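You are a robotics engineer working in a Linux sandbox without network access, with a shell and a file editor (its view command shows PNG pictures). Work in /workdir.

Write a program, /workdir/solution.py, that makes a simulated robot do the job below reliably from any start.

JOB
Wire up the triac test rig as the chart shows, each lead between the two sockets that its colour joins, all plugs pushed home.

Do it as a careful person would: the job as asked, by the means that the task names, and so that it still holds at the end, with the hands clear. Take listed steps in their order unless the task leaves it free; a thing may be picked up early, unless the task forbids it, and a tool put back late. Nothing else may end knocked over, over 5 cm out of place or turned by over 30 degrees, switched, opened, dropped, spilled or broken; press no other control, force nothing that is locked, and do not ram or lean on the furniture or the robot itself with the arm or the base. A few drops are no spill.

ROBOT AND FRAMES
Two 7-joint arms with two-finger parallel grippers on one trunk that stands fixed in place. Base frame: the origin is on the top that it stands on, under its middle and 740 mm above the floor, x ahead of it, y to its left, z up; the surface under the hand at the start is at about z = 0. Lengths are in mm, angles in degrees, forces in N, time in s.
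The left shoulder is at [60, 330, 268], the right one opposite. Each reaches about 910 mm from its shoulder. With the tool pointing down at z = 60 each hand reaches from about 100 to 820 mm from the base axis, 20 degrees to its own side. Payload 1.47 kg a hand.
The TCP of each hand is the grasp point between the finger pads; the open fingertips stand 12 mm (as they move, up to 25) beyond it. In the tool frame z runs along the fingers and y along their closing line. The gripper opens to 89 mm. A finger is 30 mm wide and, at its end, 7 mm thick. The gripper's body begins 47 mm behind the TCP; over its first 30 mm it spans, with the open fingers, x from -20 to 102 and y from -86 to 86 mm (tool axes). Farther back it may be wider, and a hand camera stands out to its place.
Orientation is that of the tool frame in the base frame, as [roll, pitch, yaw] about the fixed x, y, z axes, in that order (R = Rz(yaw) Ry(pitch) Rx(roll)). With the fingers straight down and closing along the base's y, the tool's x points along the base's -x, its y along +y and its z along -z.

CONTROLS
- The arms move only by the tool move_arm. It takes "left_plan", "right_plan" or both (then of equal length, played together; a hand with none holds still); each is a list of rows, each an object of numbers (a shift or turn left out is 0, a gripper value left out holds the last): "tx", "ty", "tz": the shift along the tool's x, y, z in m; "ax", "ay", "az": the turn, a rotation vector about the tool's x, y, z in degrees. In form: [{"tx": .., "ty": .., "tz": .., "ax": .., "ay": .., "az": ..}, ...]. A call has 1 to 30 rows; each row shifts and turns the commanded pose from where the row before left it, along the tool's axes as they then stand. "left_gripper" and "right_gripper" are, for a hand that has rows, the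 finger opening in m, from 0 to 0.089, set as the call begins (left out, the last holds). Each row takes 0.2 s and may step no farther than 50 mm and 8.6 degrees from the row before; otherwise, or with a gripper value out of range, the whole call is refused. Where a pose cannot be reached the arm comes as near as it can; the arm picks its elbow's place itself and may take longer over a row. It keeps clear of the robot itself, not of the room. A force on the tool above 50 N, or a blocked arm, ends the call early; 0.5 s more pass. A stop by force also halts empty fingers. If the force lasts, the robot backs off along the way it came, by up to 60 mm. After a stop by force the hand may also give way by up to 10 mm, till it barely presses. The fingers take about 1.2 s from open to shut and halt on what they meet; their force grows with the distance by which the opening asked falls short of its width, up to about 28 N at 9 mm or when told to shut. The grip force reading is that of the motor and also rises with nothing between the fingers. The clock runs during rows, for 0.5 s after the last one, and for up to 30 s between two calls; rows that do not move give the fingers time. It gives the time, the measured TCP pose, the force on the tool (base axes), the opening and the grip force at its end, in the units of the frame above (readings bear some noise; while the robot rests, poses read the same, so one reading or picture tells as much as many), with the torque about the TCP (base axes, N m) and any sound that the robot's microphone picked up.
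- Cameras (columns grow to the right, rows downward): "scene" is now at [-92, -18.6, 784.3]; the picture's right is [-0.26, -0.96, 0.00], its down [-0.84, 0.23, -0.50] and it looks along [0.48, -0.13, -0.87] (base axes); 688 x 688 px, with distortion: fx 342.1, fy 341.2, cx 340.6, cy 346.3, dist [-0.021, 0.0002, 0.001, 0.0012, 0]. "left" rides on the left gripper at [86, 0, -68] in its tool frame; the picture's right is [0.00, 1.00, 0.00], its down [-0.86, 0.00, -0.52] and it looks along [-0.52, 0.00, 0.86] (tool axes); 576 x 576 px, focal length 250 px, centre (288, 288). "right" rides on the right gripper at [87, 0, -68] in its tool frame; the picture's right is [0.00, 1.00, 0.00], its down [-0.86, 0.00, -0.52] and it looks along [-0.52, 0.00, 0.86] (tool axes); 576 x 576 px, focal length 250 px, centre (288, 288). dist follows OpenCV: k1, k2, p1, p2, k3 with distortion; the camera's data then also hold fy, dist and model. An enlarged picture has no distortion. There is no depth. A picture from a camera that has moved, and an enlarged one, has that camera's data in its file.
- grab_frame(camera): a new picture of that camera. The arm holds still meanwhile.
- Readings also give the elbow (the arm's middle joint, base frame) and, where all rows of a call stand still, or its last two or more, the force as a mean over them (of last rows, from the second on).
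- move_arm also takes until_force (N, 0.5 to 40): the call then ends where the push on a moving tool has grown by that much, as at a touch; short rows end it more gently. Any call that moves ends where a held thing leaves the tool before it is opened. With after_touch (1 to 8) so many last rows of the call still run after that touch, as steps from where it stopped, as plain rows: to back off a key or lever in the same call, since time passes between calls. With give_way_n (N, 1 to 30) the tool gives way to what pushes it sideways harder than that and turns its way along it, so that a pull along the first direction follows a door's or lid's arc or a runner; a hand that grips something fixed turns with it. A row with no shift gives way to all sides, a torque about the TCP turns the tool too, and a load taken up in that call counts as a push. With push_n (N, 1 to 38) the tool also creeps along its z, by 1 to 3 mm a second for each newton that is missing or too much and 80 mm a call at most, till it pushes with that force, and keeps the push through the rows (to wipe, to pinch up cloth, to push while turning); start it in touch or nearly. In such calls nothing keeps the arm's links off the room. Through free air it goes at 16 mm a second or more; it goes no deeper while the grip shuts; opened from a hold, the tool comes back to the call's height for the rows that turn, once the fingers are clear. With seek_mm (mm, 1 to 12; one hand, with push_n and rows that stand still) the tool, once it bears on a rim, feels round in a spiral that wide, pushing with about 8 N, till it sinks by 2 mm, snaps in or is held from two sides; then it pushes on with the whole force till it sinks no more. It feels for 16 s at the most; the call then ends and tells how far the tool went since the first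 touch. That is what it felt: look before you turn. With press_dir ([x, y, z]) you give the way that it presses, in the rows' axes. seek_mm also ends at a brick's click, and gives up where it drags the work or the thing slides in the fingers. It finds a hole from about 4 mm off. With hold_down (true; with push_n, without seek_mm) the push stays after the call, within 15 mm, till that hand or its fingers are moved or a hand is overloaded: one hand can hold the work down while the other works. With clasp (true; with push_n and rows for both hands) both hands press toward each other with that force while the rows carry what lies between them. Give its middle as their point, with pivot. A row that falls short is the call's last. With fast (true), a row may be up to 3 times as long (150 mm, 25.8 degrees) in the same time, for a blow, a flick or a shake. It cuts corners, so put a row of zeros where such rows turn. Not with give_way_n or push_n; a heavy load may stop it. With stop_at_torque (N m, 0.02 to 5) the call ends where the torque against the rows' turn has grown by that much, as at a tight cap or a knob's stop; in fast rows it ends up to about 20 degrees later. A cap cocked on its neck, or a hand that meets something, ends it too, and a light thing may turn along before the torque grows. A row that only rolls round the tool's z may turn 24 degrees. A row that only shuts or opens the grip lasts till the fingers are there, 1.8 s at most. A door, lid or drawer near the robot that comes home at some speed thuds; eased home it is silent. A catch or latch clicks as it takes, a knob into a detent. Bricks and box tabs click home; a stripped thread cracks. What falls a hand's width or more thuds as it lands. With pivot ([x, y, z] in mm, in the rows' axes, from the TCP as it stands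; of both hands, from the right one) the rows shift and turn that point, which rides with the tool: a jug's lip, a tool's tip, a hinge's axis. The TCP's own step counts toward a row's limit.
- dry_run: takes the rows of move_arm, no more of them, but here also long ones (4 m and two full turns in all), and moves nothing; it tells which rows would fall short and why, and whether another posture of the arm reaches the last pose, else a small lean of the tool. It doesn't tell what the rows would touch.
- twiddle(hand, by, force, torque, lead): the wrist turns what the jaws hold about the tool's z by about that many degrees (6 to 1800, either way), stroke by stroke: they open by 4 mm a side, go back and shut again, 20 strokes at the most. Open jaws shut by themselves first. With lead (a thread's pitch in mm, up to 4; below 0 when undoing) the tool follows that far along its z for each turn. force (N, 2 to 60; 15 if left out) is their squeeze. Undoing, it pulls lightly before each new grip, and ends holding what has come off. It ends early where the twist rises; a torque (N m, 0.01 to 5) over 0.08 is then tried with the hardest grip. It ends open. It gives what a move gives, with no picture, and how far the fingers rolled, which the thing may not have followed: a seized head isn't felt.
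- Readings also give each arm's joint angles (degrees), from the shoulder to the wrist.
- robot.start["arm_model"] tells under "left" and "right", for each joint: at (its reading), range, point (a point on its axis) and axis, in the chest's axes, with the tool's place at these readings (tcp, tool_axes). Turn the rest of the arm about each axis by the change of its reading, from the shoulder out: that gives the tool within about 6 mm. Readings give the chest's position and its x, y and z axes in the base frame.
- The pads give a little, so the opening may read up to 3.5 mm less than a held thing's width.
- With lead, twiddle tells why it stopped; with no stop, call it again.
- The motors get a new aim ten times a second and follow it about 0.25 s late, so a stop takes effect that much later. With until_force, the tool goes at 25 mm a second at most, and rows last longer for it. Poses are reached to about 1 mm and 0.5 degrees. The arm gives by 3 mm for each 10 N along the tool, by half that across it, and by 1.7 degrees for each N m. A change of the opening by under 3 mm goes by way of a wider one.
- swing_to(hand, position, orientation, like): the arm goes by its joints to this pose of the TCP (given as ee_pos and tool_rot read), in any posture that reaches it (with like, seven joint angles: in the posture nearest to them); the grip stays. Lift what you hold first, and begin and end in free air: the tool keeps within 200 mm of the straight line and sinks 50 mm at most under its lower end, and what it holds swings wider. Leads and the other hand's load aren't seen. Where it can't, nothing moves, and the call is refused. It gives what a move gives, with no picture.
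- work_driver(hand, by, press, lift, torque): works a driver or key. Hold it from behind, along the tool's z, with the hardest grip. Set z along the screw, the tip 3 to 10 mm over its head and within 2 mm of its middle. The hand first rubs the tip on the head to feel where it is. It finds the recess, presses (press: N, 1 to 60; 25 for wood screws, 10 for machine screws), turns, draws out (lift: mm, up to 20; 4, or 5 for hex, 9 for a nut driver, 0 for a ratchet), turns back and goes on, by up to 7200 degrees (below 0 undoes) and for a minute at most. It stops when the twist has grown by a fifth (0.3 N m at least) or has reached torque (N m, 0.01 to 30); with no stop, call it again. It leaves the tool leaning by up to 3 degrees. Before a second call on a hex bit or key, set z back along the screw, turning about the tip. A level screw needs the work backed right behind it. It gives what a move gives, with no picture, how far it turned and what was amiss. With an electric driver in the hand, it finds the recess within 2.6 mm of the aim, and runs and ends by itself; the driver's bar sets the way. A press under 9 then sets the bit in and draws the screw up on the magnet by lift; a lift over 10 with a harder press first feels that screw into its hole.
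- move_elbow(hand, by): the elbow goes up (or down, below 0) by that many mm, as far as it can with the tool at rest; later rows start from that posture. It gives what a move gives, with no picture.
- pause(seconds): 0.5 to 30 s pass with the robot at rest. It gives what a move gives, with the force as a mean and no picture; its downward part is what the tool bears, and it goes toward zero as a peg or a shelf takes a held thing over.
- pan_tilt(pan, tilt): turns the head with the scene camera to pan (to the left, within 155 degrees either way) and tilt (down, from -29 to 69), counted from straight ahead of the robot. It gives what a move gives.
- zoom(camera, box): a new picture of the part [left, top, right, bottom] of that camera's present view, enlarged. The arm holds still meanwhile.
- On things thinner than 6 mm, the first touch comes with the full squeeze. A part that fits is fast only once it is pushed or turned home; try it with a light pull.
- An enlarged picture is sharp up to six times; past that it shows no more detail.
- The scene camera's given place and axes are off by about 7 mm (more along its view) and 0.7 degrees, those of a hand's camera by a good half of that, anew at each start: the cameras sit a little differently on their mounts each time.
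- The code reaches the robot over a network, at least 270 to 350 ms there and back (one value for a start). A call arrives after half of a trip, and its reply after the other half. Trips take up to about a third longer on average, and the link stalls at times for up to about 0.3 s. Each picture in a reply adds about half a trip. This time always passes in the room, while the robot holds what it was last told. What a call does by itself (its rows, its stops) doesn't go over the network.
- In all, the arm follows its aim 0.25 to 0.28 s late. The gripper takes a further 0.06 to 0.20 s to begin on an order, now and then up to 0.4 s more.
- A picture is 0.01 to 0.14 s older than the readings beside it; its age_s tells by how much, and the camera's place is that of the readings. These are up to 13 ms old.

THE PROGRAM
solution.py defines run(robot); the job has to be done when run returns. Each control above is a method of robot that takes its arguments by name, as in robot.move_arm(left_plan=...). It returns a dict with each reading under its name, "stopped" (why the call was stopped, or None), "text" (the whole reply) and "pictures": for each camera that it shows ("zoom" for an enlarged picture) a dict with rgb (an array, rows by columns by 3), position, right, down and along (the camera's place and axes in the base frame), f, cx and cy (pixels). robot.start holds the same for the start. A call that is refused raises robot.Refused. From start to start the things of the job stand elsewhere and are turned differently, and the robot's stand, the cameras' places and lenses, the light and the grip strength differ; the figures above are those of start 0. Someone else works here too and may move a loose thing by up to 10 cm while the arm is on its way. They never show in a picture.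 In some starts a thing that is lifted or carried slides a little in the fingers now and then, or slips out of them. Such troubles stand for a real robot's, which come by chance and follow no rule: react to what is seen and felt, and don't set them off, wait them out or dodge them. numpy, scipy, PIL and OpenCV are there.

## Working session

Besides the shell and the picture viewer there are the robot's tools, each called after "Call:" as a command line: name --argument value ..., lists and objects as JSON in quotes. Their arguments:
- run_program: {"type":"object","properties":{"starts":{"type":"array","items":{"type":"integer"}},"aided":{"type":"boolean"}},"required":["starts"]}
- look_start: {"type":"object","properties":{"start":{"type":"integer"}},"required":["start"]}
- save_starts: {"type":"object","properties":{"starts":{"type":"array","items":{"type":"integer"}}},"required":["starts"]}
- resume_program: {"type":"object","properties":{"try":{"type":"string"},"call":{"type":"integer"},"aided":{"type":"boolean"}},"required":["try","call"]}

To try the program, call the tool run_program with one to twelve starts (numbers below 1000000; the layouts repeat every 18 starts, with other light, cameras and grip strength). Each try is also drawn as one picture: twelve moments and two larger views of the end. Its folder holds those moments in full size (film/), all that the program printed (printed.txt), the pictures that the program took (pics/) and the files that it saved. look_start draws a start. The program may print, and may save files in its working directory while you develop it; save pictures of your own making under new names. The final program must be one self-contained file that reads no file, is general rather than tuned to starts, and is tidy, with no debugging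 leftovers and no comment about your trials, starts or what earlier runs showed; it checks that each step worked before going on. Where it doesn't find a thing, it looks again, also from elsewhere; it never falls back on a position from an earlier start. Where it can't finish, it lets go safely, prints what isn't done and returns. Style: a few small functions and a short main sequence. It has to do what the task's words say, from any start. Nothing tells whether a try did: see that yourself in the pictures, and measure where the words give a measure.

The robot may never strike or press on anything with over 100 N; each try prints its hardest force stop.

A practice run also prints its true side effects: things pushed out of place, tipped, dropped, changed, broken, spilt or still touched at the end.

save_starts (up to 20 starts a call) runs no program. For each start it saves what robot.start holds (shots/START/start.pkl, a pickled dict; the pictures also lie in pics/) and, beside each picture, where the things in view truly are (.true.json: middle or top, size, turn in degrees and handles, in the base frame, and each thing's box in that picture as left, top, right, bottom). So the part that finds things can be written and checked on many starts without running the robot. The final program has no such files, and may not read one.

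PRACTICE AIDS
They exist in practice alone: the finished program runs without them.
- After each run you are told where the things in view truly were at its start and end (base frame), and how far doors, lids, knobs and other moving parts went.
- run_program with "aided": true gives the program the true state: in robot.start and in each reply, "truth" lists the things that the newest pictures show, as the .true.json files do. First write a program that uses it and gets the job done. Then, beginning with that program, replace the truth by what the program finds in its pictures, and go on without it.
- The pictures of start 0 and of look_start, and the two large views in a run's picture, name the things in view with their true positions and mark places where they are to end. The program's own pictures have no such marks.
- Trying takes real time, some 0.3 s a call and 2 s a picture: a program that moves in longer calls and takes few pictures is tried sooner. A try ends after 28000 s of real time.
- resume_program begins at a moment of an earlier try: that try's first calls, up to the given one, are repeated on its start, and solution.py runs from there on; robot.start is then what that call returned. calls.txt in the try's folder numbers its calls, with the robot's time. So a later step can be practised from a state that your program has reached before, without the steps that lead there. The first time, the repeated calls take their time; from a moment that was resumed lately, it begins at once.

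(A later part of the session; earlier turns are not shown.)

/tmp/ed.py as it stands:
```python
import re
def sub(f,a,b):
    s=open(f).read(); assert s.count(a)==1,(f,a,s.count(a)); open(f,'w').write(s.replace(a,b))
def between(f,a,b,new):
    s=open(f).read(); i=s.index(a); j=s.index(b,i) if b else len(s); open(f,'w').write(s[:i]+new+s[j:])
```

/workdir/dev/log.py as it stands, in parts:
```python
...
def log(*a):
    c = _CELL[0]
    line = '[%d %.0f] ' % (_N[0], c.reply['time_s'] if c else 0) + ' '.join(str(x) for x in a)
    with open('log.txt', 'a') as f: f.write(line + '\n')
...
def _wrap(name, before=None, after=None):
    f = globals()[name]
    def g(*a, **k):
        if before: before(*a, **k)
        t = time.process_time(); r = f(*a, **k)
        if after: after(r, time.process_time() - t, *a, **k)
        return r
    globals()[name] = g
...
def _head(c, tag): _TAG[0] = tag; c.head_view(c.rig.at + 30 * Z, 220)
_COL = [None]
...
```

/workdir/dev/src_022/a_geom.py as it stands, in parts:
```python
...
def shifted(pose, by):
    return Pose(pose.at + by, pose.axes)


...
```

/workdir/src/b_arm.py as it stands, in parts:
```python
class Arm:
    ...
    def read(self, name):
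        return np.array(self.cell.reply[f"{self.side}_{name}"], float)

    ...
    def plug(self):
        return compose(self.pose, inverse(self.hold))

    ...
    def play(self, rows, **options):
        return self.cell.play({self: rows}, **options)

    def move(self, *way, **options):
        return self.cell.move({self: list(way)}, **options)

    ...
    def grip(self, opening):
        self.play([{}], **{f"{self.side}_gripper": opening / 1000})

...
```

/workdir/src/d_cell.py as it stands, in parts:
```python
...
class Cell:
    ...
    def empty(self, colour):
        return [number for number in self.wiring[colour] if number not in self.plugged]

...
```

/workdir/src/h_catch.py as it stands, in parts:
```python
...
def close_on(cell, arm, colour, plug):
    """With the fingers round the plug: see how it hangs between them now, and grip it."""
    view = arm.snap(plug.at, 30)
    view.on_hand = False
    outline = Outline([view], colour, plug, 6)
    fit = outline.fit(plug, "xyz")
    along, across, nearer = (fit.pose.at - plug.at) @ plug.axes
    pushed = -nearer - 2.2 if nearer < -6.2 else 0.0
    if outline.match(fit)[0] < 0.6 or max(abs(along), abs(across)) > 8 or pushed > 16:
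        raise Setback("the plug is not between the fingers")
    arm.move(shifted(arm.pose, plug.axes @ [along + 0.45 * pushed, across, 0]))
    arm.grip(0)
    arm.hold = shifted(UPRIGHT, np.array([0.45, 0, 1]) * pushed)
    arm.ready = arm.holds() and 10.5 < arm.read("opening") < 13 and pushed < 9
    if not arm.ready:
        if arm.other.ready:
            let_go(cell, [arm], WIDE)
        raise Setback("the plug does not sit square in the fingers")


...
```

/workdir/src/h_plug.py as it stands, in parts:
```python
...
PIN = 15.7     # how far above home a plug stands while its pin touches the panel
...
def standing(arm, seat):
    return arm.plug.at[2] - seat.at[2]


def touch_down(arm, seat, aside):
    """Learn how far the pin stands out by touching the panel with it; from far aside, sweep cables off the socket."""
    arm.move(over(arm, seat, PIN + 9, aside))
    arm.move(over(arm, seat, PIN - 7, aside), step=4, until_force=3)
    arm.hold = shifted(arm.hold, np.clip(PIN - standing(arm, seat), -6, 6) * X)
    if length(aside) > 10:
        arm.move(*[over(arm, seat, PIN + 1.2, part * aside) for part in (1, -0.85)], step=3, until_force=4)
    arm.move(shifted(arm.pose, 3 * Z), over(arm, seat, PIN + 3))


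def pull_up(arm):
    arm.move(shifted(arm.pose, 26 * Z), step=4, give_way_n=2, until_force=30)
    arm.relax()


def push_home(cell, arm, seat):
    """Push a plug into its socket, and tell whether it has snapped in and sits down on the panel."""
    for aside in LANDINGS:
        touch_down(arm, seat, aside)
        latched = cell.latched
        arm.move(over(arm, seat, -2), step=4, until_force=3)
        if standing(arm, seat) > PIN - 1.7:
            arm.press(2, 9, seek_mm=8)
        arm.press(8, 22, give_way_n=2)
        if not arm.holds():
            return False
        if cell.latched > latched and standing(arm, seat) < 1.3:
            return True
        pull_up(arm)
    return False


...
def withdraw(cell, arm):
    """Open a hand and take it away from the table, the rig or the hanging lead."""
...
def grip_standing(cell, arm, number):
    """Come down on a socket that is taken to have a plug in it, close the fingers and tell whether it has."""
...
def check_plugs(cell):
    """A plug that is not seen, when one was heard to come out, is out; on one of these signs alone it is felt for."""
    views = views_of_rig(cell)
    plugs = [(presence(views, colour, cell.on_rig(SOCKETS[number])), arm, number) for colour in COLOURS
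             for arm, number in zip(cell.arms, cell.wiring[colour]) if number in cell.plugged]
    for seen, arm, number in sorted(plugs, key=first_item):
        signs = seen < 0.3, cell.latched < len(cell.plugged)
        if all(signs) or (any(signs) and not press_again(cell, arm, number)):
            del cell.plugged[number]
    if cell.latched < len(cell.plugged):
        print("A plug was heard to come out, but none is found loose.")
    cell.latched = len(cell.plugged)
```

View /tmp/a.png

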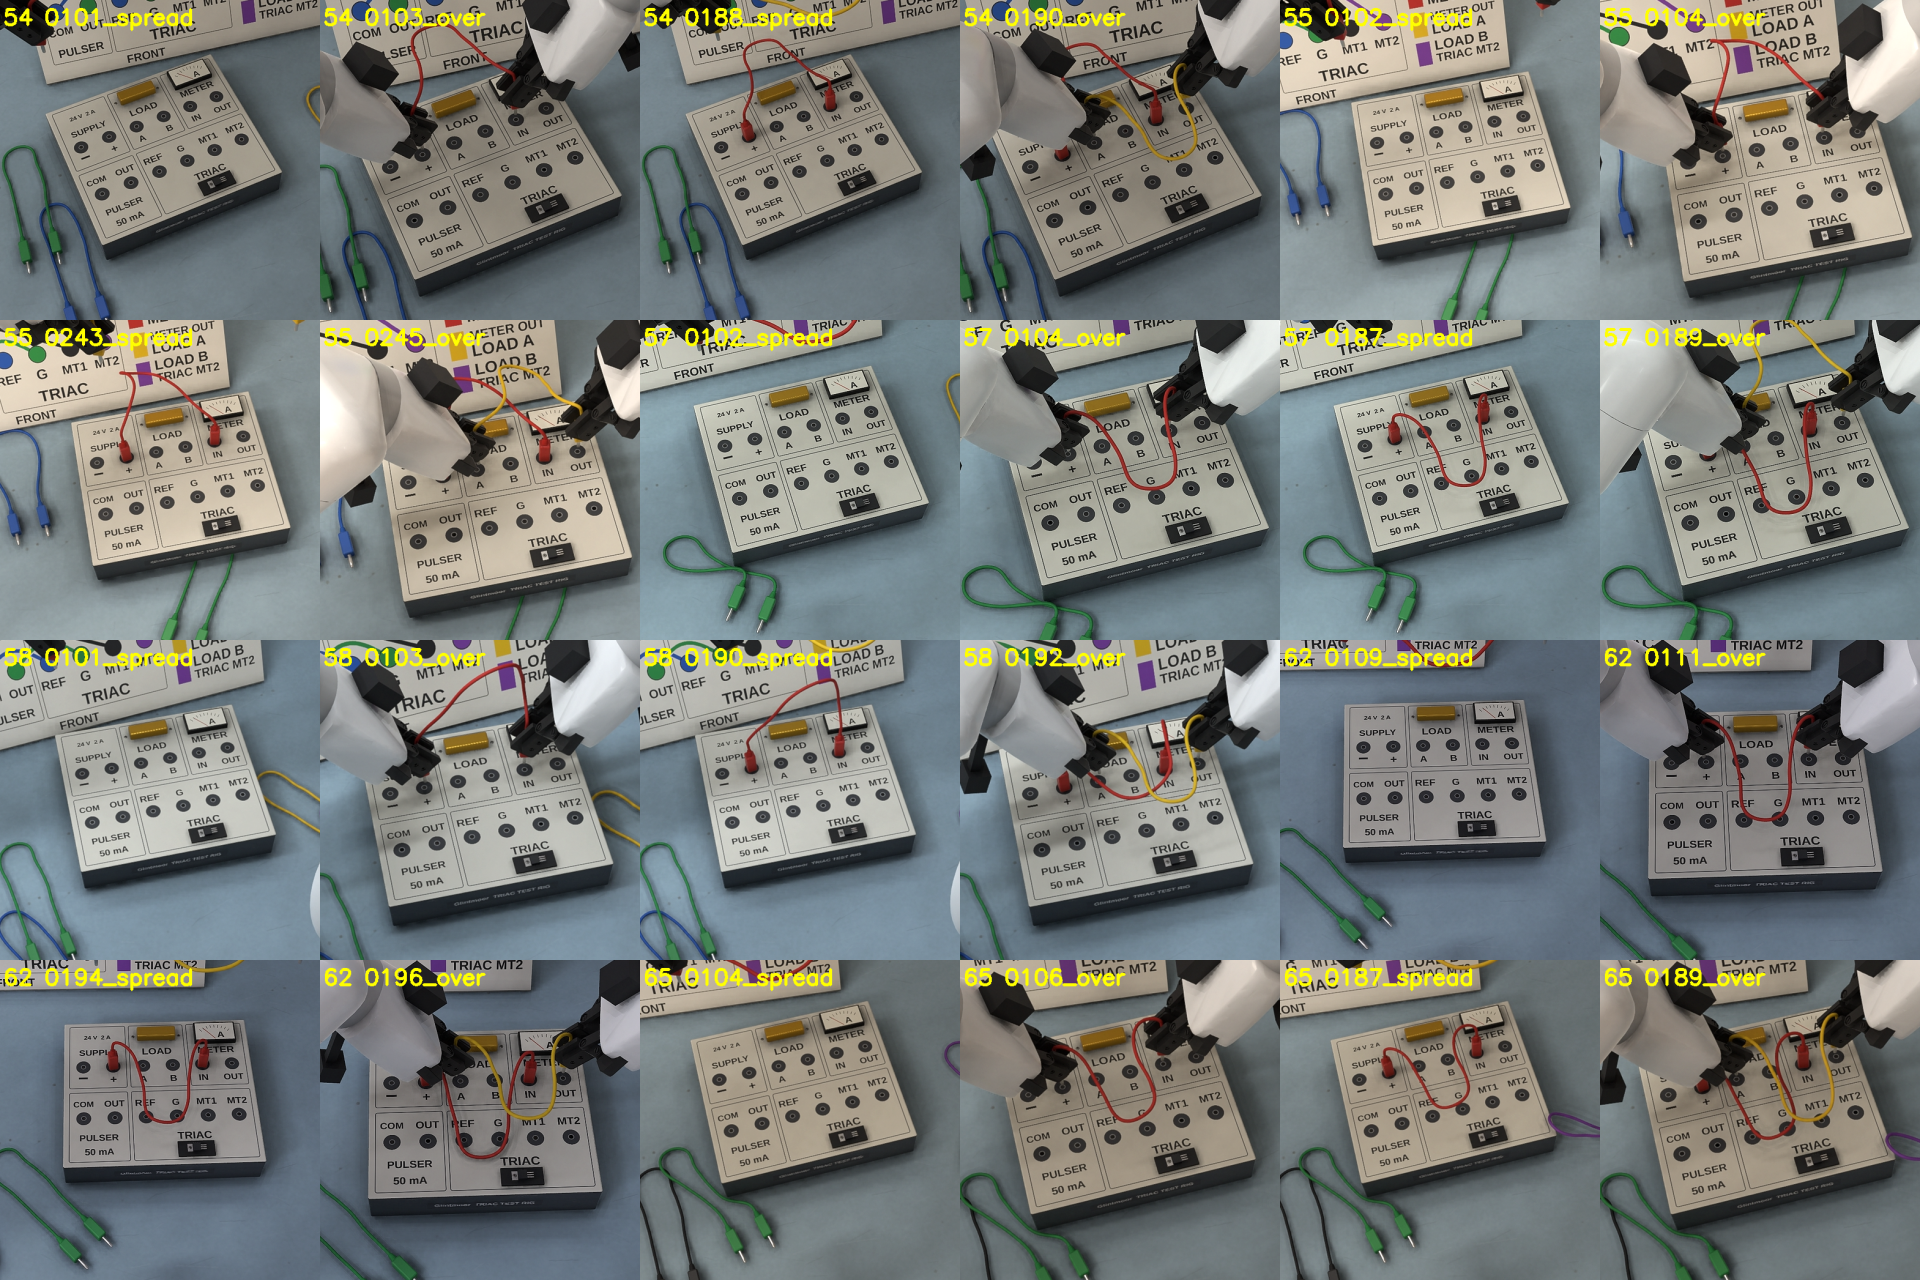

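```bash
cd /workdir; cat > /tmp/e4.py <<'E'
exec(open('/tmp/ed.py').read())
f='src/h_catch.py'
sub(f,'if nearer < -6.2 else','if nearer < -9 else')
f='src/h_plug.py'
sub(f,'PIN - 7, aside','PIN - 14, aside')
sub(f,'np.clip(PIN - standing(arm, seat), -6, 6) * X','(PIN - standing(arm, seat)) * X')
sub(f,'standing(arm, seat) < 1.3','-2 < standing(arm, seat) < 0.9')
sub(f,'seen < 0.3,','seen < 0.15,')
E
python /tmp/e4.py; cat > dev/inj.py <<'E'

# ======== dev: injected troubles, to exercise the recovery paths
CAP = 3000
_INJ = {}
def _plan(c):
    if 'plan' not in _INJ:
        r = np.random.default_rng(int(abs(c.robot.start['left_ee_pos'][0] * 10)) + SEED)
        cols = r.permutation(['yellow', 'blue', 'green', 'black', 'purple'])
        _INJ['plan'] = {(cols[0], 'hang'), (cols[1], r.choice(['spread', 'hand_over', 'over'])), (cols[2], r.choice(['pop', 'hoist', 'moved']))}
        log('INJECT plan', [(str(a), str(b)) for a, b in _INJ['plan']]); _INJ['r'] = r
    return _INJ['plan']
def _due(c, what):
    k = (_COL[0], what)
    if k in _plan(c): _plan(c).remove(k); log('INJECT', what, _COL[0]); return True
def _drop(arm):
    arm.grip(24); arm.play([{}] * 3); arm.grip(0); _head(arm.cell, 'drop')
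_wrap('see_hanging', before=lambda c, arm, col, spot: _due(c, 'hang') and _drop(arm.other))
_wrap('hand_over', before=lambda c, arm: _due(c, 'hand_over') and _drop(c.arms[_INJ['r'].integers(2)]))
_wrap('hoist', after=lambda r, dt, c, arm: _due(c, 'hoist') and _drop(arm))
_wrap('track_rig', before=lambda c: c.left.ready and c.right.ready and _due(c, 'spread') and _drop(c.arms[_INJ['r'].integers(2)]))
_wrap('push_home', before=lambda c, arm, seat: _plan(c) and _INJ['r'].random() < .6 and _due(c, 'over') and _drop(arm))
_tk2 = take
def take(arm, colour, pick, q):
    if _due(arm.cell, 'moved'): pick = pick._replace(plug=shifted(pick.plug, 40 * pick.plug.axes[:, 0]))
    _tk2(arm, colour, pick, q)
def _pop(r, dt, c, colour):
    if c.empty(colour) or not _due(c, 'pop'): return
    k = _INJ['r'].integers(2); arm = c.arms[k]
    with suppress(Setback):
        if grip_standing(c, arm, c.wiring[colour][k]): pull_up(arm); arm.move(shifted(arm.pose, 25 * Z))
    withdraw(c, arm); _head(c, 'pop')
_wrap('wire_lead', after=_pop)
SEED = 0
E
dev/build.sh dev/log.py dev/inj.py
```

```text
1706 solution.py
```

Call:
run_program --starts '[72,75,76,78,81,82,83,84,85,87,88,89]' --aided true

```text
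start 72: the program ran to its end; ended at 1598 s after 690 calls; force stops 0; side effects: none; picture: runs/026_start72/film.png
truly, at the start (base frame, mm): black lead middle [484.0, 129.0, 3.0]; black plug middle [385.0, 146.0, 6.0], turned -89.0 degrees; black plug middle [386.0, 108.0, 6.0], turned -89.0 degrees; blue lead middle [303.0, 0.0, 3.0]; blue plug middle [205.0, 19.0, 6.0], turned -90.0 degrees; blue plug middle [205.0, -19.0, 6.0], turned -90.0 degrees; green lead middle [405.0, 27.0, 3.0]; green plug middle [308.0, 50.0, 6.0], turned -93.0 degrees; green plug middle [307.0, 12.0, 6.0], turned -93.0 degrees; red lead middle [291.0, -301.0, 3.0]; red plug middle [193.0, -276.0, 6.0], turned -89.0 degrees; red plug middle [194.0, -314.0, 6.0], turned -89.0 degrees; yellow lead middle [352.0, -400.0, 4.0]; yellow plug middle [251.0, -392.0, 6.0], turned -85.0 degrees; yellow plug middle [258.0, -430.0, 6.0], turned -84.0 degrees; purple lead middle [347.0, -446.0, 4.0]
truly, at the end (base frame, mm): black lead middle [339.0, -122.0, 93.0]; black plug middle [345.0, -213.0, 58.0], turned 15.0 degrees; black plug middle [409.0, -55.0, 58.0], turned -176.0 degrees; blue lead middle [292.0, -101.0, 72.0]; blue plug middle [339.0, -137.0, 58.0], turned -14.0 degrees; blue plug middle [334.0, -61.0, 58.0], turned -176.0 degrees; green lead middle [316.0, -129.0, 148.0]; green plug middle [342.0, -175.0, 58.0], turned 105.0 degrees; green plug middle [337.0, -99.0, 58.0], turned 84.0 degrees; red lead middle [458.0, -144.0, 72.0]; red plug middle [411.0, -93.0, 58.0], turned -166.0 degrees; red plug middle [420.0, -207.0, 58.0], turned -6.0 degrees; yellow lead middle [464.0, -177.0, 77.0]; yellow plug middle [414.0, -131.0, 58.0], turned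 176.0 degrees; yellow plug middle [423.0, -245.0, 58.0], turned -6.0 degrees; purple lead middle [413.0, -237.0, 125.0]
All leads are plugged in.

start 75: the program ran to its end; ended at 941 s after 427 calls; force stops 1, the hardest at 50 N; side effects: rig blue lead b is still touched; rig blue lead is still touched; picture: runs/026_start75/film.png
truly, at the start (base frame, mm): black lead middle [268.0, 275.0, 3.0]; black plug middle [169.0, 254.0, 6.0], turned -62.0 degrees; black plug middle [187.0, 220.0, 6.0], turned -62.0 degrees; blue lead middle [305.0, 163.0, 3.0]; blue plug middle [207.0, 181.0, 6.0], turned -90.0 degrees; blue plug middle [207.0, 143.0, 6.0], turned -90.0 degrees; green lead middle [214.0, 28.0, 3.0]; green plug middle [164.0, 9.0, 6.0], turned -119.0 degrees; green plug middle [146.0, -25.0, 6.0], turned -119.0 degrees; red lead middle [461.0, -290.0, 3.0]; red plug middle [364.0, -269.0, 6.0], turned -91.0 degrees; red plug middle [363.0, -307.0, 6.0], turned -91.0 degrees; yellow lead middle [381.0, -333.0, 3.0]; yellow plug middle [279.0, -328.0, 6.0], turned -74.0 degrees; yellow plug middle [289.0, -364.0, 6.0], turned -74.0 degrees; purple lead middle [307.0, -435.0, 3.0]
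truly, at the end (base frame, mm): black lead middle [268.0, 275.0, 3.0]; black plug middle [169.0, 254.0, 6.0], turned -62.0 degrees; black plug middle [187.0, 220.0, 6.0], turned -62.0 degrees; blue lead middle [236.0, -52.0, 71.0]; blue plug middle [285.0, -86.0, 58.0], turned 18.0 degrees; blue plug middle [274.0, -10.0, 58.0], turned 178.0 degrees; green lead middle [214.0, 28.0, 3.0]; green plug middle [164.0, 9.0, 6.0], turned -119.0 degrees; green plug middle [146.0, -25.0, 6.0], turned -119.0 degrees; red lead middle [407.0, -84.0, 71.0]; red plug middle [354.0, -38.0, 58.0], turned -162.0 degrees; red plug middle [369.0, -151.0, 58.0], turned -3.0 degrees; yellow lead middle [417.0, -136.0, 104.0]; yellow plug middle [359.0, -76.0, 58.0], turned -163.0 degrees; yellow plug middle [374.0, -189.0, 58.0], turned -3.0 degrees; purple lead middle [307.0, -435.0, 3.0]
'NoneType' object has no attribute 'at'

start 76: the program ran to its end; ended at 3000 s after 1303 calls; force stops 1, the hardest at 50 N; side effects: none; picture: runs/026_start76/film.png
truly, at the start (base frame, mm): black lead middle [346.0, 174.0, 3.0]; black plug middle [246.0, 178.0, 6.0], turned -82.0 degrees; black plug middle [252.0, 140.0, 6.0], turned -82.0 degrees; blue lead middle [261.0, 12.0, 3.0]; blue plug middle [163.0, -2.0, 6.0], turned -72.0 degrees; blue plug middle [175.0, -37.0, 6.0], turned -72.0 degrees; green lead middle [351.0, 0.0, 4.0]; green plug middle [253.0, 17.0, 6.0], turned -88.0 degrees; green plug middle [253.0, -25.0, 6.0], turned -87.0 degrees; red lead middle [280.0, -263.0, 38.0]; red plug middle [195.0, -261.0, 6.0], turned -83.0 degrees; red plug middle [199.0, -299.0, 6.0], turned -83.0 degrees; yellow lead middle [348.0, -367.0, 4.0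]; yellow plug middle [254.0, -399.0, 6.0], turned -61.0 degrees; yellow plug middle [272.0, -432.0, 6.0], turned -60.0 degrees; purple lead middle [274.0, -423.0, 3.0]
truly, at the end (base frame, mm): black lead middle [346.0, 174.0, 3.0]; black plug middle [246.0, 178.0, 6.0], turned -82.0 degrees; black plug middle [252.0, 140.0, 6.0], turned -82.0 degrees; blue lead middle [430.0, -140.0, 106.0]; blue plug middle [383.0, -98.0, 58.0], turned 163.0 degrees; blue plug middle [373.0, -173.0, 58.0], turned -17.0 degrees; green lead middle [291.0, 76.0, 13.0]; green plug middle [254.0, -12.0, 6.0], turned 67.0 degrees; green plug middle [265.0, -18.0, 6.0], turned -26.0 degrees; red lead middle [406.0, -206.0, 89.0]; red plug middle [453.0, -145.0, 58.0], turned -88.0 degrees; red plug middle [438.0, -258.0, 58.0], turned -107.0 degrees; yellow lead middle [393.0, -235.0, 100.0]; yellow plug middle [433.0, -296.0, 58.0], turned -17.0 degrees; yellow plug middle [448.0, -183.0, 58.0], turned -179.0 degrees; purple lead middle [274.0, -423.0, 3.0]
^^^^^^^^^^^^^^
<run_path>.Cap: time cap

start 78: the program ran to its end; ended at 3001 s after 1354 calls; force stops 0; side effects: none; picture: runs/026_start78/film.png
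truly, at the start (base frame, mm): black lead middle [274.0, 138.0, 6.0]; black plug middle [199.0, 205.0, 6.0], turned -117.0 degrees; black plug middle [182.0, 171.0, 6.0], turned -117.0 degrees; blue lead middle [414.0, 196.0, 3.0]; blue plug middle [314.0, 192.0, 6.0], turned -77.0 degrees; blue plug middle [323.0, 155.0, 6.0], turned -77.0 degrees; green lead middle [266.0, 64.0, 3.0]; green plug middle [167.0, 61.0, 6.0], turned -77.0 degrees; green plug middle [175.0, 24.0, 6.0], turned -77.0 degrees; red lead middle [307.0, -231.0, 3.0]; red plug middle [208.0, -234.0, 6.0], turned -77.0 degrees; red plug middle [216.0, -271.0, 6.0], turned -77.0 degrees; yellow lead middle [277.0, -304.0, 3.0]; yellow plug middle [182.0, -333.0, 6.0], turned -62.0 degrees; purple lead middle [375.0, -370.0, 3.0]; purple plug middle [279.0, -398.0, 6.0], turned -63.0 degrees
truly, at the end (base frame, mm): black lead middle [406.0, -106.0, 111.0]; black plug middle [424.0, -14.0, 58.0], turned 65.0 degrees; black plug middle [337.0, -159.0, 58.0], turned 6.0 degrees; blue lead middle [398.0, -48.0, 88.0]; blue plug middle [349.0, -8.0, 58.0], turned 155.0 degrees; blue plug middle [343.0, -84.0, 58.0], turned -96.0 degrees; green lead middle [290.0, -81.0, 106.0]; green plug middle [340.0, -122.0, 58.0], turned 6.0 degrees; green plug middle [346.0, -46.0, 58.0], turned 174.0 degrees; red lead middle [462.0, -101.0, 72.0]; red plug middle [421.0, -52.0, 58.0], turned -84.0 degrees; red plug middle [412.0, -166.0, 58.0], turned -15.0 degrees; yellow lead middle [464.0, -158.0, 114.0]; yellow plug middle [418.0, -90.0, 58.0], turned -85.0 degrees; yellow plug middle [408.0, -204.0, 58.0], turned -104.0 degrees; purple lead middle [442.0, -359.0, 19.0]
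^^^^^^^^^^^^^^
<run_path>.Cap: time cap

start 81: the program ran to its end; ended at 554 s after 245 calls; force stops 0; side effects: rig yellow lead a is still touched; rig yellow lead is still touched; picture: runs/026_start81/film.png
truly, at the start (base frame, mm): black lead middle [293.0, 120.0, 3.0]; black plug middle [198.0, 152.0, 6.0], turned -98.0 degrees; black plug middle [193.0, 114.0, 6.0], turned -98.0 degrees; blue lead middle [195.0, -17.0, 3.0]; blue plug middle [97.0, -35.0, 6.0], turned -69.0 degrees; blue plug middle [111.0, -70.0, 6.0], turned -69.0 degrees; green lead middle [376.0, -12.0, 3.0]; green plug middle [277.0, -5.0, 6.0], turned -83.0 degrees; green plug middle [281.0, -42.0, 6.0], turned -83.0 degrees; red lead middle [255.0, -385.0, 7.0]; red plug middle [175.0, -328.0, 6.0], turned -116.0 degrees; red plug middle [158.0, -362.0, 6.0], turned -116.0 degrees; yellow lead middle [335.0, -414.0, 3.0]; yellow plug middle [235.0, -414.0, 6.0], turned -79.0 degrees; yellow plug middle [243.0, -451.0, 6.0], turned -79.0 degrees; purple lead middle [196.0, -492.0, 3.0]
truly, at the end (base frame, mm): black lead middle [293.0, 120.0, 3.0]; black plug middle [198.0, 152.0, 6.0], turned -98.0 degrees; black plug middle [193.0, 114.0, 6.0], turned -98.0 degrees; blue lead middle [195.0, -17.0, 3.0]; blue plug middle [97.0, -35.0, 6.0], turned -69.0 degrees; blue plug middle [111.0, -70.0, 6.0], turned -69.0 degrees; green lead middle [376.0, -12.0, 3.0]; green plug middle [277.0, -5.0, 6.0], turned -83.0 degrees; green plug middle [281.0, -42.0, 6.0], turned -83.0 degrees; red lead middle [442.0, -181.0, 73.0]; red plug middle [397.0, -130.0, 58.0], turned -170.0 degrees; red plug middle [399.0, -244.0, 58.0], turned -10.0 degrees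; yellow lead middle [362.0, -231.0, 73.0]; yellow plug middle [399.0, -282.0, 58.0], turned -10.0 degrees; yellow plug middle [398.0, -168.0, 58.0], turned -171.0 degrees; triac test rig middle [363.0, -188.0, 30.0], turned -89.0 degrees
'NoneType' object has no attribute 'at'

start 82: the program ran to its end; ended at 754 s after 339 calls; force stops 0; side effects: rig blue lead b is still touched; picture: runs/026_start82/film.png
truly, at the start (base frame, mm): black lead middle [391.0, 209.0, 3.0]; black plug middle [314.0, 270.0, 6.0], turned -120.0 degrees; black plug middle [295.0, 238.0, 6.0], turned -120.0 degrees; blue lead middle [511.0, 141.0, 3.0]; blue plug middle [421.0, 162.0, 6.0], turned -107.0 degrees; blue plug middle [410.0, 126.0, 6.0], turned -107.0 degrees; green lead middle [347.0, 108.0, 3.0]; green plug middle [247.0, 122.0, 6.0], turned -75.0 degrees; green plug middle [257.0, 85.0, 6.0], turned -75.0 degrees; red lead middle [443.0, -258.0, 3.0]; red plug middle [343.0, -269.0, 6.0], turned -72.0 degrees; red plug middle [355.0, -305.0, 6.0], turned -72.0 degrees; yellow lead middle [296.0, -360.0, 3.0]; yellow plug middle [228.0, -289.0, 6.0], turned -129.0 degrees; yellow plug middle [204.0, -319.0, 6.0], turned -129.0 degrees; purple lead middle [432.0, -460.0, 3.0]
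truly, at the end (base frame, mm): black lead middle [391.0, 209.0, 3.0]; black plug middle [314.0, 270.0, 6.0], turned -120.0 degrees; black plug middle [295.0, 237.0, 6.0], turned -120.0 degrees; blue lead middle [352.0, -31.0, 106.0]; blue plug middle [305.0, 2.0, 58.0], turned 168.0 degrees; blue plug middle [303.0, -74.0, 58.0], turned -2.0 degrees; green lead middle [347.0, 108.0, 3.0]; green plug middle [247.0, 122.0, 6.0], turned -75.0 degrees; green plug middle [257.0, 85.0, 6.0], turned -75.0 degrees; red lead middle [431.0, -103.0, 96.0]; red plug middle [379.0, -39.0, 58.0], turned -82.0 degrees; red plug middle [375.0, -153.0, 58.0], turned -101.0 degrees; yellow lead middle [426.0, -132.0, 102.0]; yellow plug middle [378.0, -77.0, 58.0], turned -172.0 degrees; purple lead middle [432.0, -460.0, 3.0]; triac test rig middle [342.0, -94.0, 30.0], turned -92.0 degrees
'NoneType' object has no attribute 'at'

start 83: the program ran to its end; ended at 2464 s after 1094 calls; force stops 0; side effects: none; picture: runs/026_start83/film.png
truly, at the start (base frame, mm): black lead middle [243.0, 96.0, 3.0]; black plug middle [145.0, 112.0, 6.0], turned -88.0 degrees; black plug middle [146.0, 74.0, 6.0], turned -88.0 degrees; blue lead middle [388.0, 144.0, 3.0]; blue plug middle [293.0, 171.0, 6.0], turned -95.0 degrees; blue plug middle [289.0, 133.0, 6.0], turned -95.0 degrees; green lead middle [269.0, 43.0, 3.0]; green plug middle [181.0, 19.0, 6.0], turned -78.0 degrees; green plug middle [188.0, -18.0, 6.0], turned -78.0 degrees; red lead middle [251.0, -252.0, 3.0]; red plug middle [176.0, -183.0, 6.0], turned -110.0 degrees; red plug middle [164.0, -219.0, 6.0], turned -110.0 degrees; yellow lead middle [288.0, -349.0, 4.0]; yellow plug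 middle [208.0, -289.0, 6.0], turned -114.0 degrees; yellow plug middle [191.0, -325.0, 6.0], turned -117.0 degrees; purple lead middle [313.0, -354.0, 4.0]
truly, at the end (base frame, mm): black lead middle [317.0, -73.0, 79.0]; black plug middle [302.0, -162.0, 58.0], turned 19.0 degrees; black plug middle [382.0, -12.0, 58.0], turned -93.0 degrees; blue lead middle [356.0, -45.0, 82.0]; blue plug middle [307.0, -10.0, 58.0], turned 169.0 degrees; blue plug middle [304.0, -86.0, 58.0], turned -85.0 degrees; green lead middle [343.0, -93.0, 106.0]; green plug middle [306.0, -48.0, 58.0], turned 159.0 degrees; green plug middle [303.0, -125.0, 60.0], turned 3.0 degrees; red lead middle [342.0, -100.0, 69.0]; red plug middle [377.0, -164.0, 58.0], turned -8.0 degrees; red plug middle [381.0, -50.0, 58.0], turned 176.0 degrees; yellow lead middle [342.0, -135.0, 79.0]; yellow plug middle [379.0, -88.0, 58.0], turned 84.0 degrees; yellow plug middle [376.0, -202.0, 58.0], turned 162.0 degrees; purple lead middle [325.0, -150.0, 91.0]
All leads are plugged in.

start 84: the program ran to its end; ended at 2011 s after 921 calls; force stops 0; side effects: none; picture: runs/026_start84/film.png
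truly, at the start (base frame, mm): black lead middle [308.0, 187.0, 3.0]; black plug middle [214.0, 220.0, 6.0], turned -99.0 degrees; black plug middle [209.0, 182.0, 6.0], turned -99.0 degrees; blue lead middle [236.0, 110.0, 4.0]; blue plug middle [137.0, 111.0, 6.0], turned -78.0 degrees; blue plug middle [145.0, 74.0, 6.0], turned -78.0 degrees; green lead middle [313.0, 96.0, 3.0]; green plug middle [214.0, 91.0, 6.0], turned -77.0 degrees; green plug middle [222.0, 54.0, 6.0], turned -77.0 degrees; red lead middle [373.0, -281.0, 3.0]; red plug middle [275.0, -264.0, 6.0], turned -89.0 degrees; red plug middle [276.0, -302.0, 6.0], turned -89.0 degrees; yellow lead middle [248.0, -315.0, 5.0]; yellow plug middle [155.0, -274.0, 6.0], turned -83.0 degrees; yellow plug middle [159.0, -311.0, 6.0], turned -83.0 degrees; purple lead middle [270.0, -356.0, 3.0]
truly, at the end (base frame, mm): black lead middle [360.0, -98.0, 112.0]; black plug middle [289.0, -161.0, 58.0], turned 113.0 degrees; black plug middle [360.0, -6.0, 58.0], turned 62.0 degrees; blue lead middle [231.0, -37.0, 95.0]; blue plug middle [287.0, -85.0, 58.0], turned 5.0 degrees; blue plug middle [285.0, -9.0, 58.0], turned 180.0 degrees; green lead middle [339.0, -70.0, 106.0]; green plug middle [286.0, -46.0, 58.0], turned -98.0 degrees; green plug middle [288.0, -123.0, 58.0], turned -79.0 degrees; red lead middle [313.0, -102.0, 79.0]; red plug middle [364.0, -158.0, 58.0], turned -5.0 degrees; red plug middle [361.0, -44.0, 58.0], turned 99.0 degrees; yellow lead middle [323.0, -134.0, 70.0]; yellow plug middle [365.0, -196.0, 58.0], turned -4.0 degrees; yellow plug middle [362.0, -82.0, 58.0], turned 180.0 degrees; purple lead middle [288.0, -129.0, 110.0]
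All leads are plugged in.

start 85: the program ran to its end; ended at 3004 s after 1361 calls; force stops 1, the hardest at 50 N; side effects: rig red lead a is still touched; rig red lead b is still touched; picture: runs/026_start85/film.png
truly, at the start (base frame, mm): black lead middle [461.0, 194.0, 3.0]; black plug middle [373.0, 239.0, 6.0], turned -107.0 degrees; black plug middle [362.0, 203.0, 6.0], turned -107.0 degrees; blue lead middle [392.0, 157.0, 3.0]; blue plug middle [292.0, 171.0, 6.0], turned -74.0 degrees; blue plug middle [302.0, 134.0, 6.0], turned -74.0 degrees; green lead middle [287.0, 47.0, 3.0]; green plug middle [191.0, 62.0, 6.0], turned -92.0 degrees; green plug middle [189.0, 24.0, 6.0], turned -92.0 degrees; red lead middle [261.0, -223.0, 3.0]; red plug middle [162.0, -208.0, 6.0], turned -64.0 degrees; red plug middle [179.0, -243.0, 6.0], turned -64.0 degrees; yellow lead middle [324.0, -293.0, 3.0]; yellow plug middle [225.0, -305.0, 6.0], turned -72.0 degrees; yellow plug middle [237.0, -341.0, 6.0], turned -72.0 degrees; purple lead middle [450.0, -455.0, 3.0]
truly, at the end (base frame, mm): black lead middle [462.0, 204.0, 3.0]; black plug middle [373.0, 239.0, 6.0], turned -105.0 degrees; black plug middle [361.0, 210.0, 6.0], turned -95.0 degrees; blue lead middle [379.0, 187.0, 3.0]; blue plug middle [289.0, 174.0, 6.0], turned -61.0 degrees; blue plug middle [295.0, 158.0, 6.0], turned -44.0 degrees; green lead middle [245.0, 90.0, 3.0]; green plug middle [162.0, 50.0, 6.0], turned -54.0 degrees; green plug middle [170.0, 16.0, 6.0], turned -57.0 degrees; red lead middle [357.0, -105.0, 128.0]; red plug middle [392.0, -146.0, 87.0], turned -17.0 degrees; red plug middle [385.0, -28.0, 74.0], turned -178.0 degrees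; yellow lead middle [268.0, 33.0, 42.0]; yellow plug middle [255.0, 75.0, 12.0], turned -100.0 degrees; yellow plug middle [380.0, 42.0, 58.0], turned -98.0 degrees; purple plug middle [368.0, -403.0, 6.0], turned -118.0 degrees
^^^^^^^^^^^^^^
<run_path>.Cap: time cap

start 87: the program ran to its end; ended at 2991 s after 1351 calls; force stops 0; side effects: rig green lead a is still touched; rig green lead is still touched; rig red lead is still touched; picture: runs/026_start87/film.png
truly, at the start (base frame, mm): black lead middle [416.0, 56.0, 3.0]; black plug middle [322.0, 88.0, 6.0], turned -98.0 degrees; black plug middle [317.0, 50.0, 6.0], turned -98.0 degrees; blue lead middle [311.0, 32.0, 5.0]; blue plug middle [217.0, 58.0, 6.0], turned -97.0 degrees; blue plug middle [212.0, 20.0, 6.0], turned -97.0 degrees; green lead middle [350.0, -17.0, 3.0]; green plug middle [262.0, -62.0, 6.0], turned -52.0 degrees; green plug middle [285.0, -92.0, 6.0], turned -52.0 degrees; red lead middle [252.0, -317.0, 3.0]; red plug middle [163.0, -363.0, 6.0], turned -51.0 degrees; yellow lead middle [230.0, -421.0, 3.0]; purple lead middle [219.0, -609.0, 3.0]; purple plug middle [118.0, -605.0, 6.0], turned -107.0 degrees; wiring chart middle [600.0, -247.0, 133.0], turned -93.0 degrees; triac test rig middle [365.0, -259.0, 30.0], turned -94.0 degrees
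truly, at the end (base frame, mm): black lead middle [416.0, 56.0, 3.0]; black plug middle [322.0, 88.0, 6.0], turned -98.0 degrees; black plug middle [317.0, 50.0, 6.0], turned -98.0 degrees; blue lead middle [299.0, 23.0, 8.0]; blue plug middle [381.0, -32.0, 6.0], turned 70.0 degrees; blue plug middle [399.0, 21.0, 9.0], turned 74.0 degrees; green lead middle [285.0, -233.0, 69.0]; green plug middle [324.0, -276.0, 58.0], turned 6.0 degrees; green plug middle [329.0, -200.0, 58.0], turned 166.0 degrees; red lead middle [358.0, -240.0, 106.0]; red plug middle [404.0, -204.0, 58.0], turned 6.0 degrees; red plug middle [396.0, -318.0, 58.0], turned 77.0 degrees; yellow lead middle [444.0, -296.0, 121.0]; yellow plug middle [401.0, -242.0, 58.0], turned -83.0 degrees; purple lead middle [219.0, -609.0, 3.0]; triac test rig middle [365.0, -259.0, 30.0], turned -94.0 degrees
'NoneType' object has no attribute 'at'

start 88: the program ran to its end; ended at 3004 s after 1388 calls; force stops 1, the hardest at 50 N; side effects: none; picture: runs/026_start88/film.png
truly, at the start (base frame, mm): black lead middle [295.0, 162.0, 3.0]; black plug middle [201.0, 192.0, 6.0], turned -98.0 degrees; black plug middle [194.0, 154.0, 6.0], turned -95.0 degrees; blue lead middle [368.0, 147.0, 4.0]; blue plug middle [270.0, 174.0, 6.0], turned -97.0 degrees; blue plug middle [273.0, 134.0, 6.0], turned -95.0 degrees; green lead middle [458.0, 73.0, 3.0]; green plug middle [362.0, 84.0, 6.0], turned -87.0 degrees; green plug middle [364.0, 47.0, 6.0], turned -87.0 degrees; red lead middle [312.0, -248.0, 3.0]; red plug middle [210.0, -249.0, 6.0], turned -71.0 degrees; red plug middle [223.0, -285.0, 6.0], turned -71.0 degrees; yellow lead middle [471.0, -311.0, 3.0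]; yellow plug middle [371.0, -314.0, 6.0], turned -77.0 degrees; yellow plug middle [379.0, -351.0, 6.0], turned -77.0 degrees; purple lead middle [267.0, -394.0, 3.0]
truly, at the end (base frame, mm): black lead middle [296.0, 234.0, 17.0]; black plug middle [206.0, 195.0, 9.0], turned 16.0 degrees; black plug middle [239.0, 155.0, 6.0], turned -44.0 degrees; blue lead middle [394.0, 195.0, 17.0]; blue plug middle [358.0, 107.0, 7.0], turned 54.0 degrees; blue plug middle [377.0, 103.0, 12.0], turned -43.0 degrees; green lead middle [458.0, 72.0, 3.0]; green plug middle [362.0, 83.0, 6.0], turned -87.0 degrees; green plug middle [364.0, 47.0, 6.0], turned -87.0 degrees; red lead middle [467.0, -103.0, 74.0]; red plug middle [421.0, -47.0, 58.0], turned -170.0 degrees; red plug middle [420.0, -161.0, 58.0], turned -11.0 degrees; yellow lead middle [464.0, -152.0, 128.0]; yellow plug middle [421.0, -85.0, 58.0], turned -81.0 degrees; yellow plug middle [419.0, -199.0, 58.0], turned -100.0 degrees; purple lead middle [267.0, -394.0, 3.0]
^^^^^^^^^^^^^^
<run_path>.Cap: time cap

start 89: the program ran to its end; ended at 1742 s after 786 calls; force stops 0; side effects: none; picture: runs/026_start89/film.png
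truly, at the start (base frame, mm): black lead middle [331.0, 288.0, 3.0]; black plug middle [233.0, 265.0, 6.0], turned -61.0 degrees; black plug middle [251.0, 232.0, 6.0], turned -61.0 degrees; blue lead middle [485.0, 103.0, 3.0]; blue plug middle [405.0, 162.0, 6.0], turned -115.0 degrees; blue plug middle [389.0, 127.0, 6.0], turned -115.0 degrees; green lead middle [354.0, 86.0, 3.0]; green plug middle [255.0, 98.0, 6.0], turned -85.0 degrees; green plug middle [259.0, 60.0, 6.0], turned -85.0 degrees; red lead middle [353.0, -254.0, 3.0]; red plug middle [254.0, -259.0, 6.0], turned -76.0 degrees; red plug middle [263.0, -296.0, 6.0], turned -76.0 degrees; yellow lead middle [280.0, -324.0, 3.0]; yellow plug middle [181.0, -307.0, 6.0], turned -85.0 degrees; yellow plug middle [184.0, -345.0, 6.0], turned -85.0 degrees; purple lead middle [398.0, -443.0, 3.0]
truly, at the end (base frame, mm): black lead middle [383.0, -103.0, 95.0]; black plug middle [388.0, -9.0, 58.0], turned 169.0 degrees; black plug middle [310.0, -160.0, 58.0], turned 9.0 degrees; blue lead middle [259.0, -42.0, 89.0]; blue plug middle [312.0, -84.0, 58.0], turned 110.0 degrees; blue plug middle [313.0, -8.0, 58.0], turned 169.0 degrees; green lead middle [360.0, -85.0, 106.0]; green plug middle [312.0, -46.0, 58.0], turned -91.0 degrees; green plug middle [311.0, -122.0, 58.0], turned 18.0 degrees; red lead middle [435.0, -95.0, 78.0]; red plug middle [387.0, -47.0, 58.0], turned -90.0 degrees; red plug middle [385.0, -161.0, 58.0], turned -13.0 degrees; yellow lead middle [433.0, -139.0, 73.0]; yellow plug middle [387.0, -85.0, 58.0], turned -168.0 degrees; yellow plug middle [385.0, -199.0, 58.0], turned -12.0 degrees; purple lead middle [380.0, -194.0, 121.0]
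All leads are plugged in.
```

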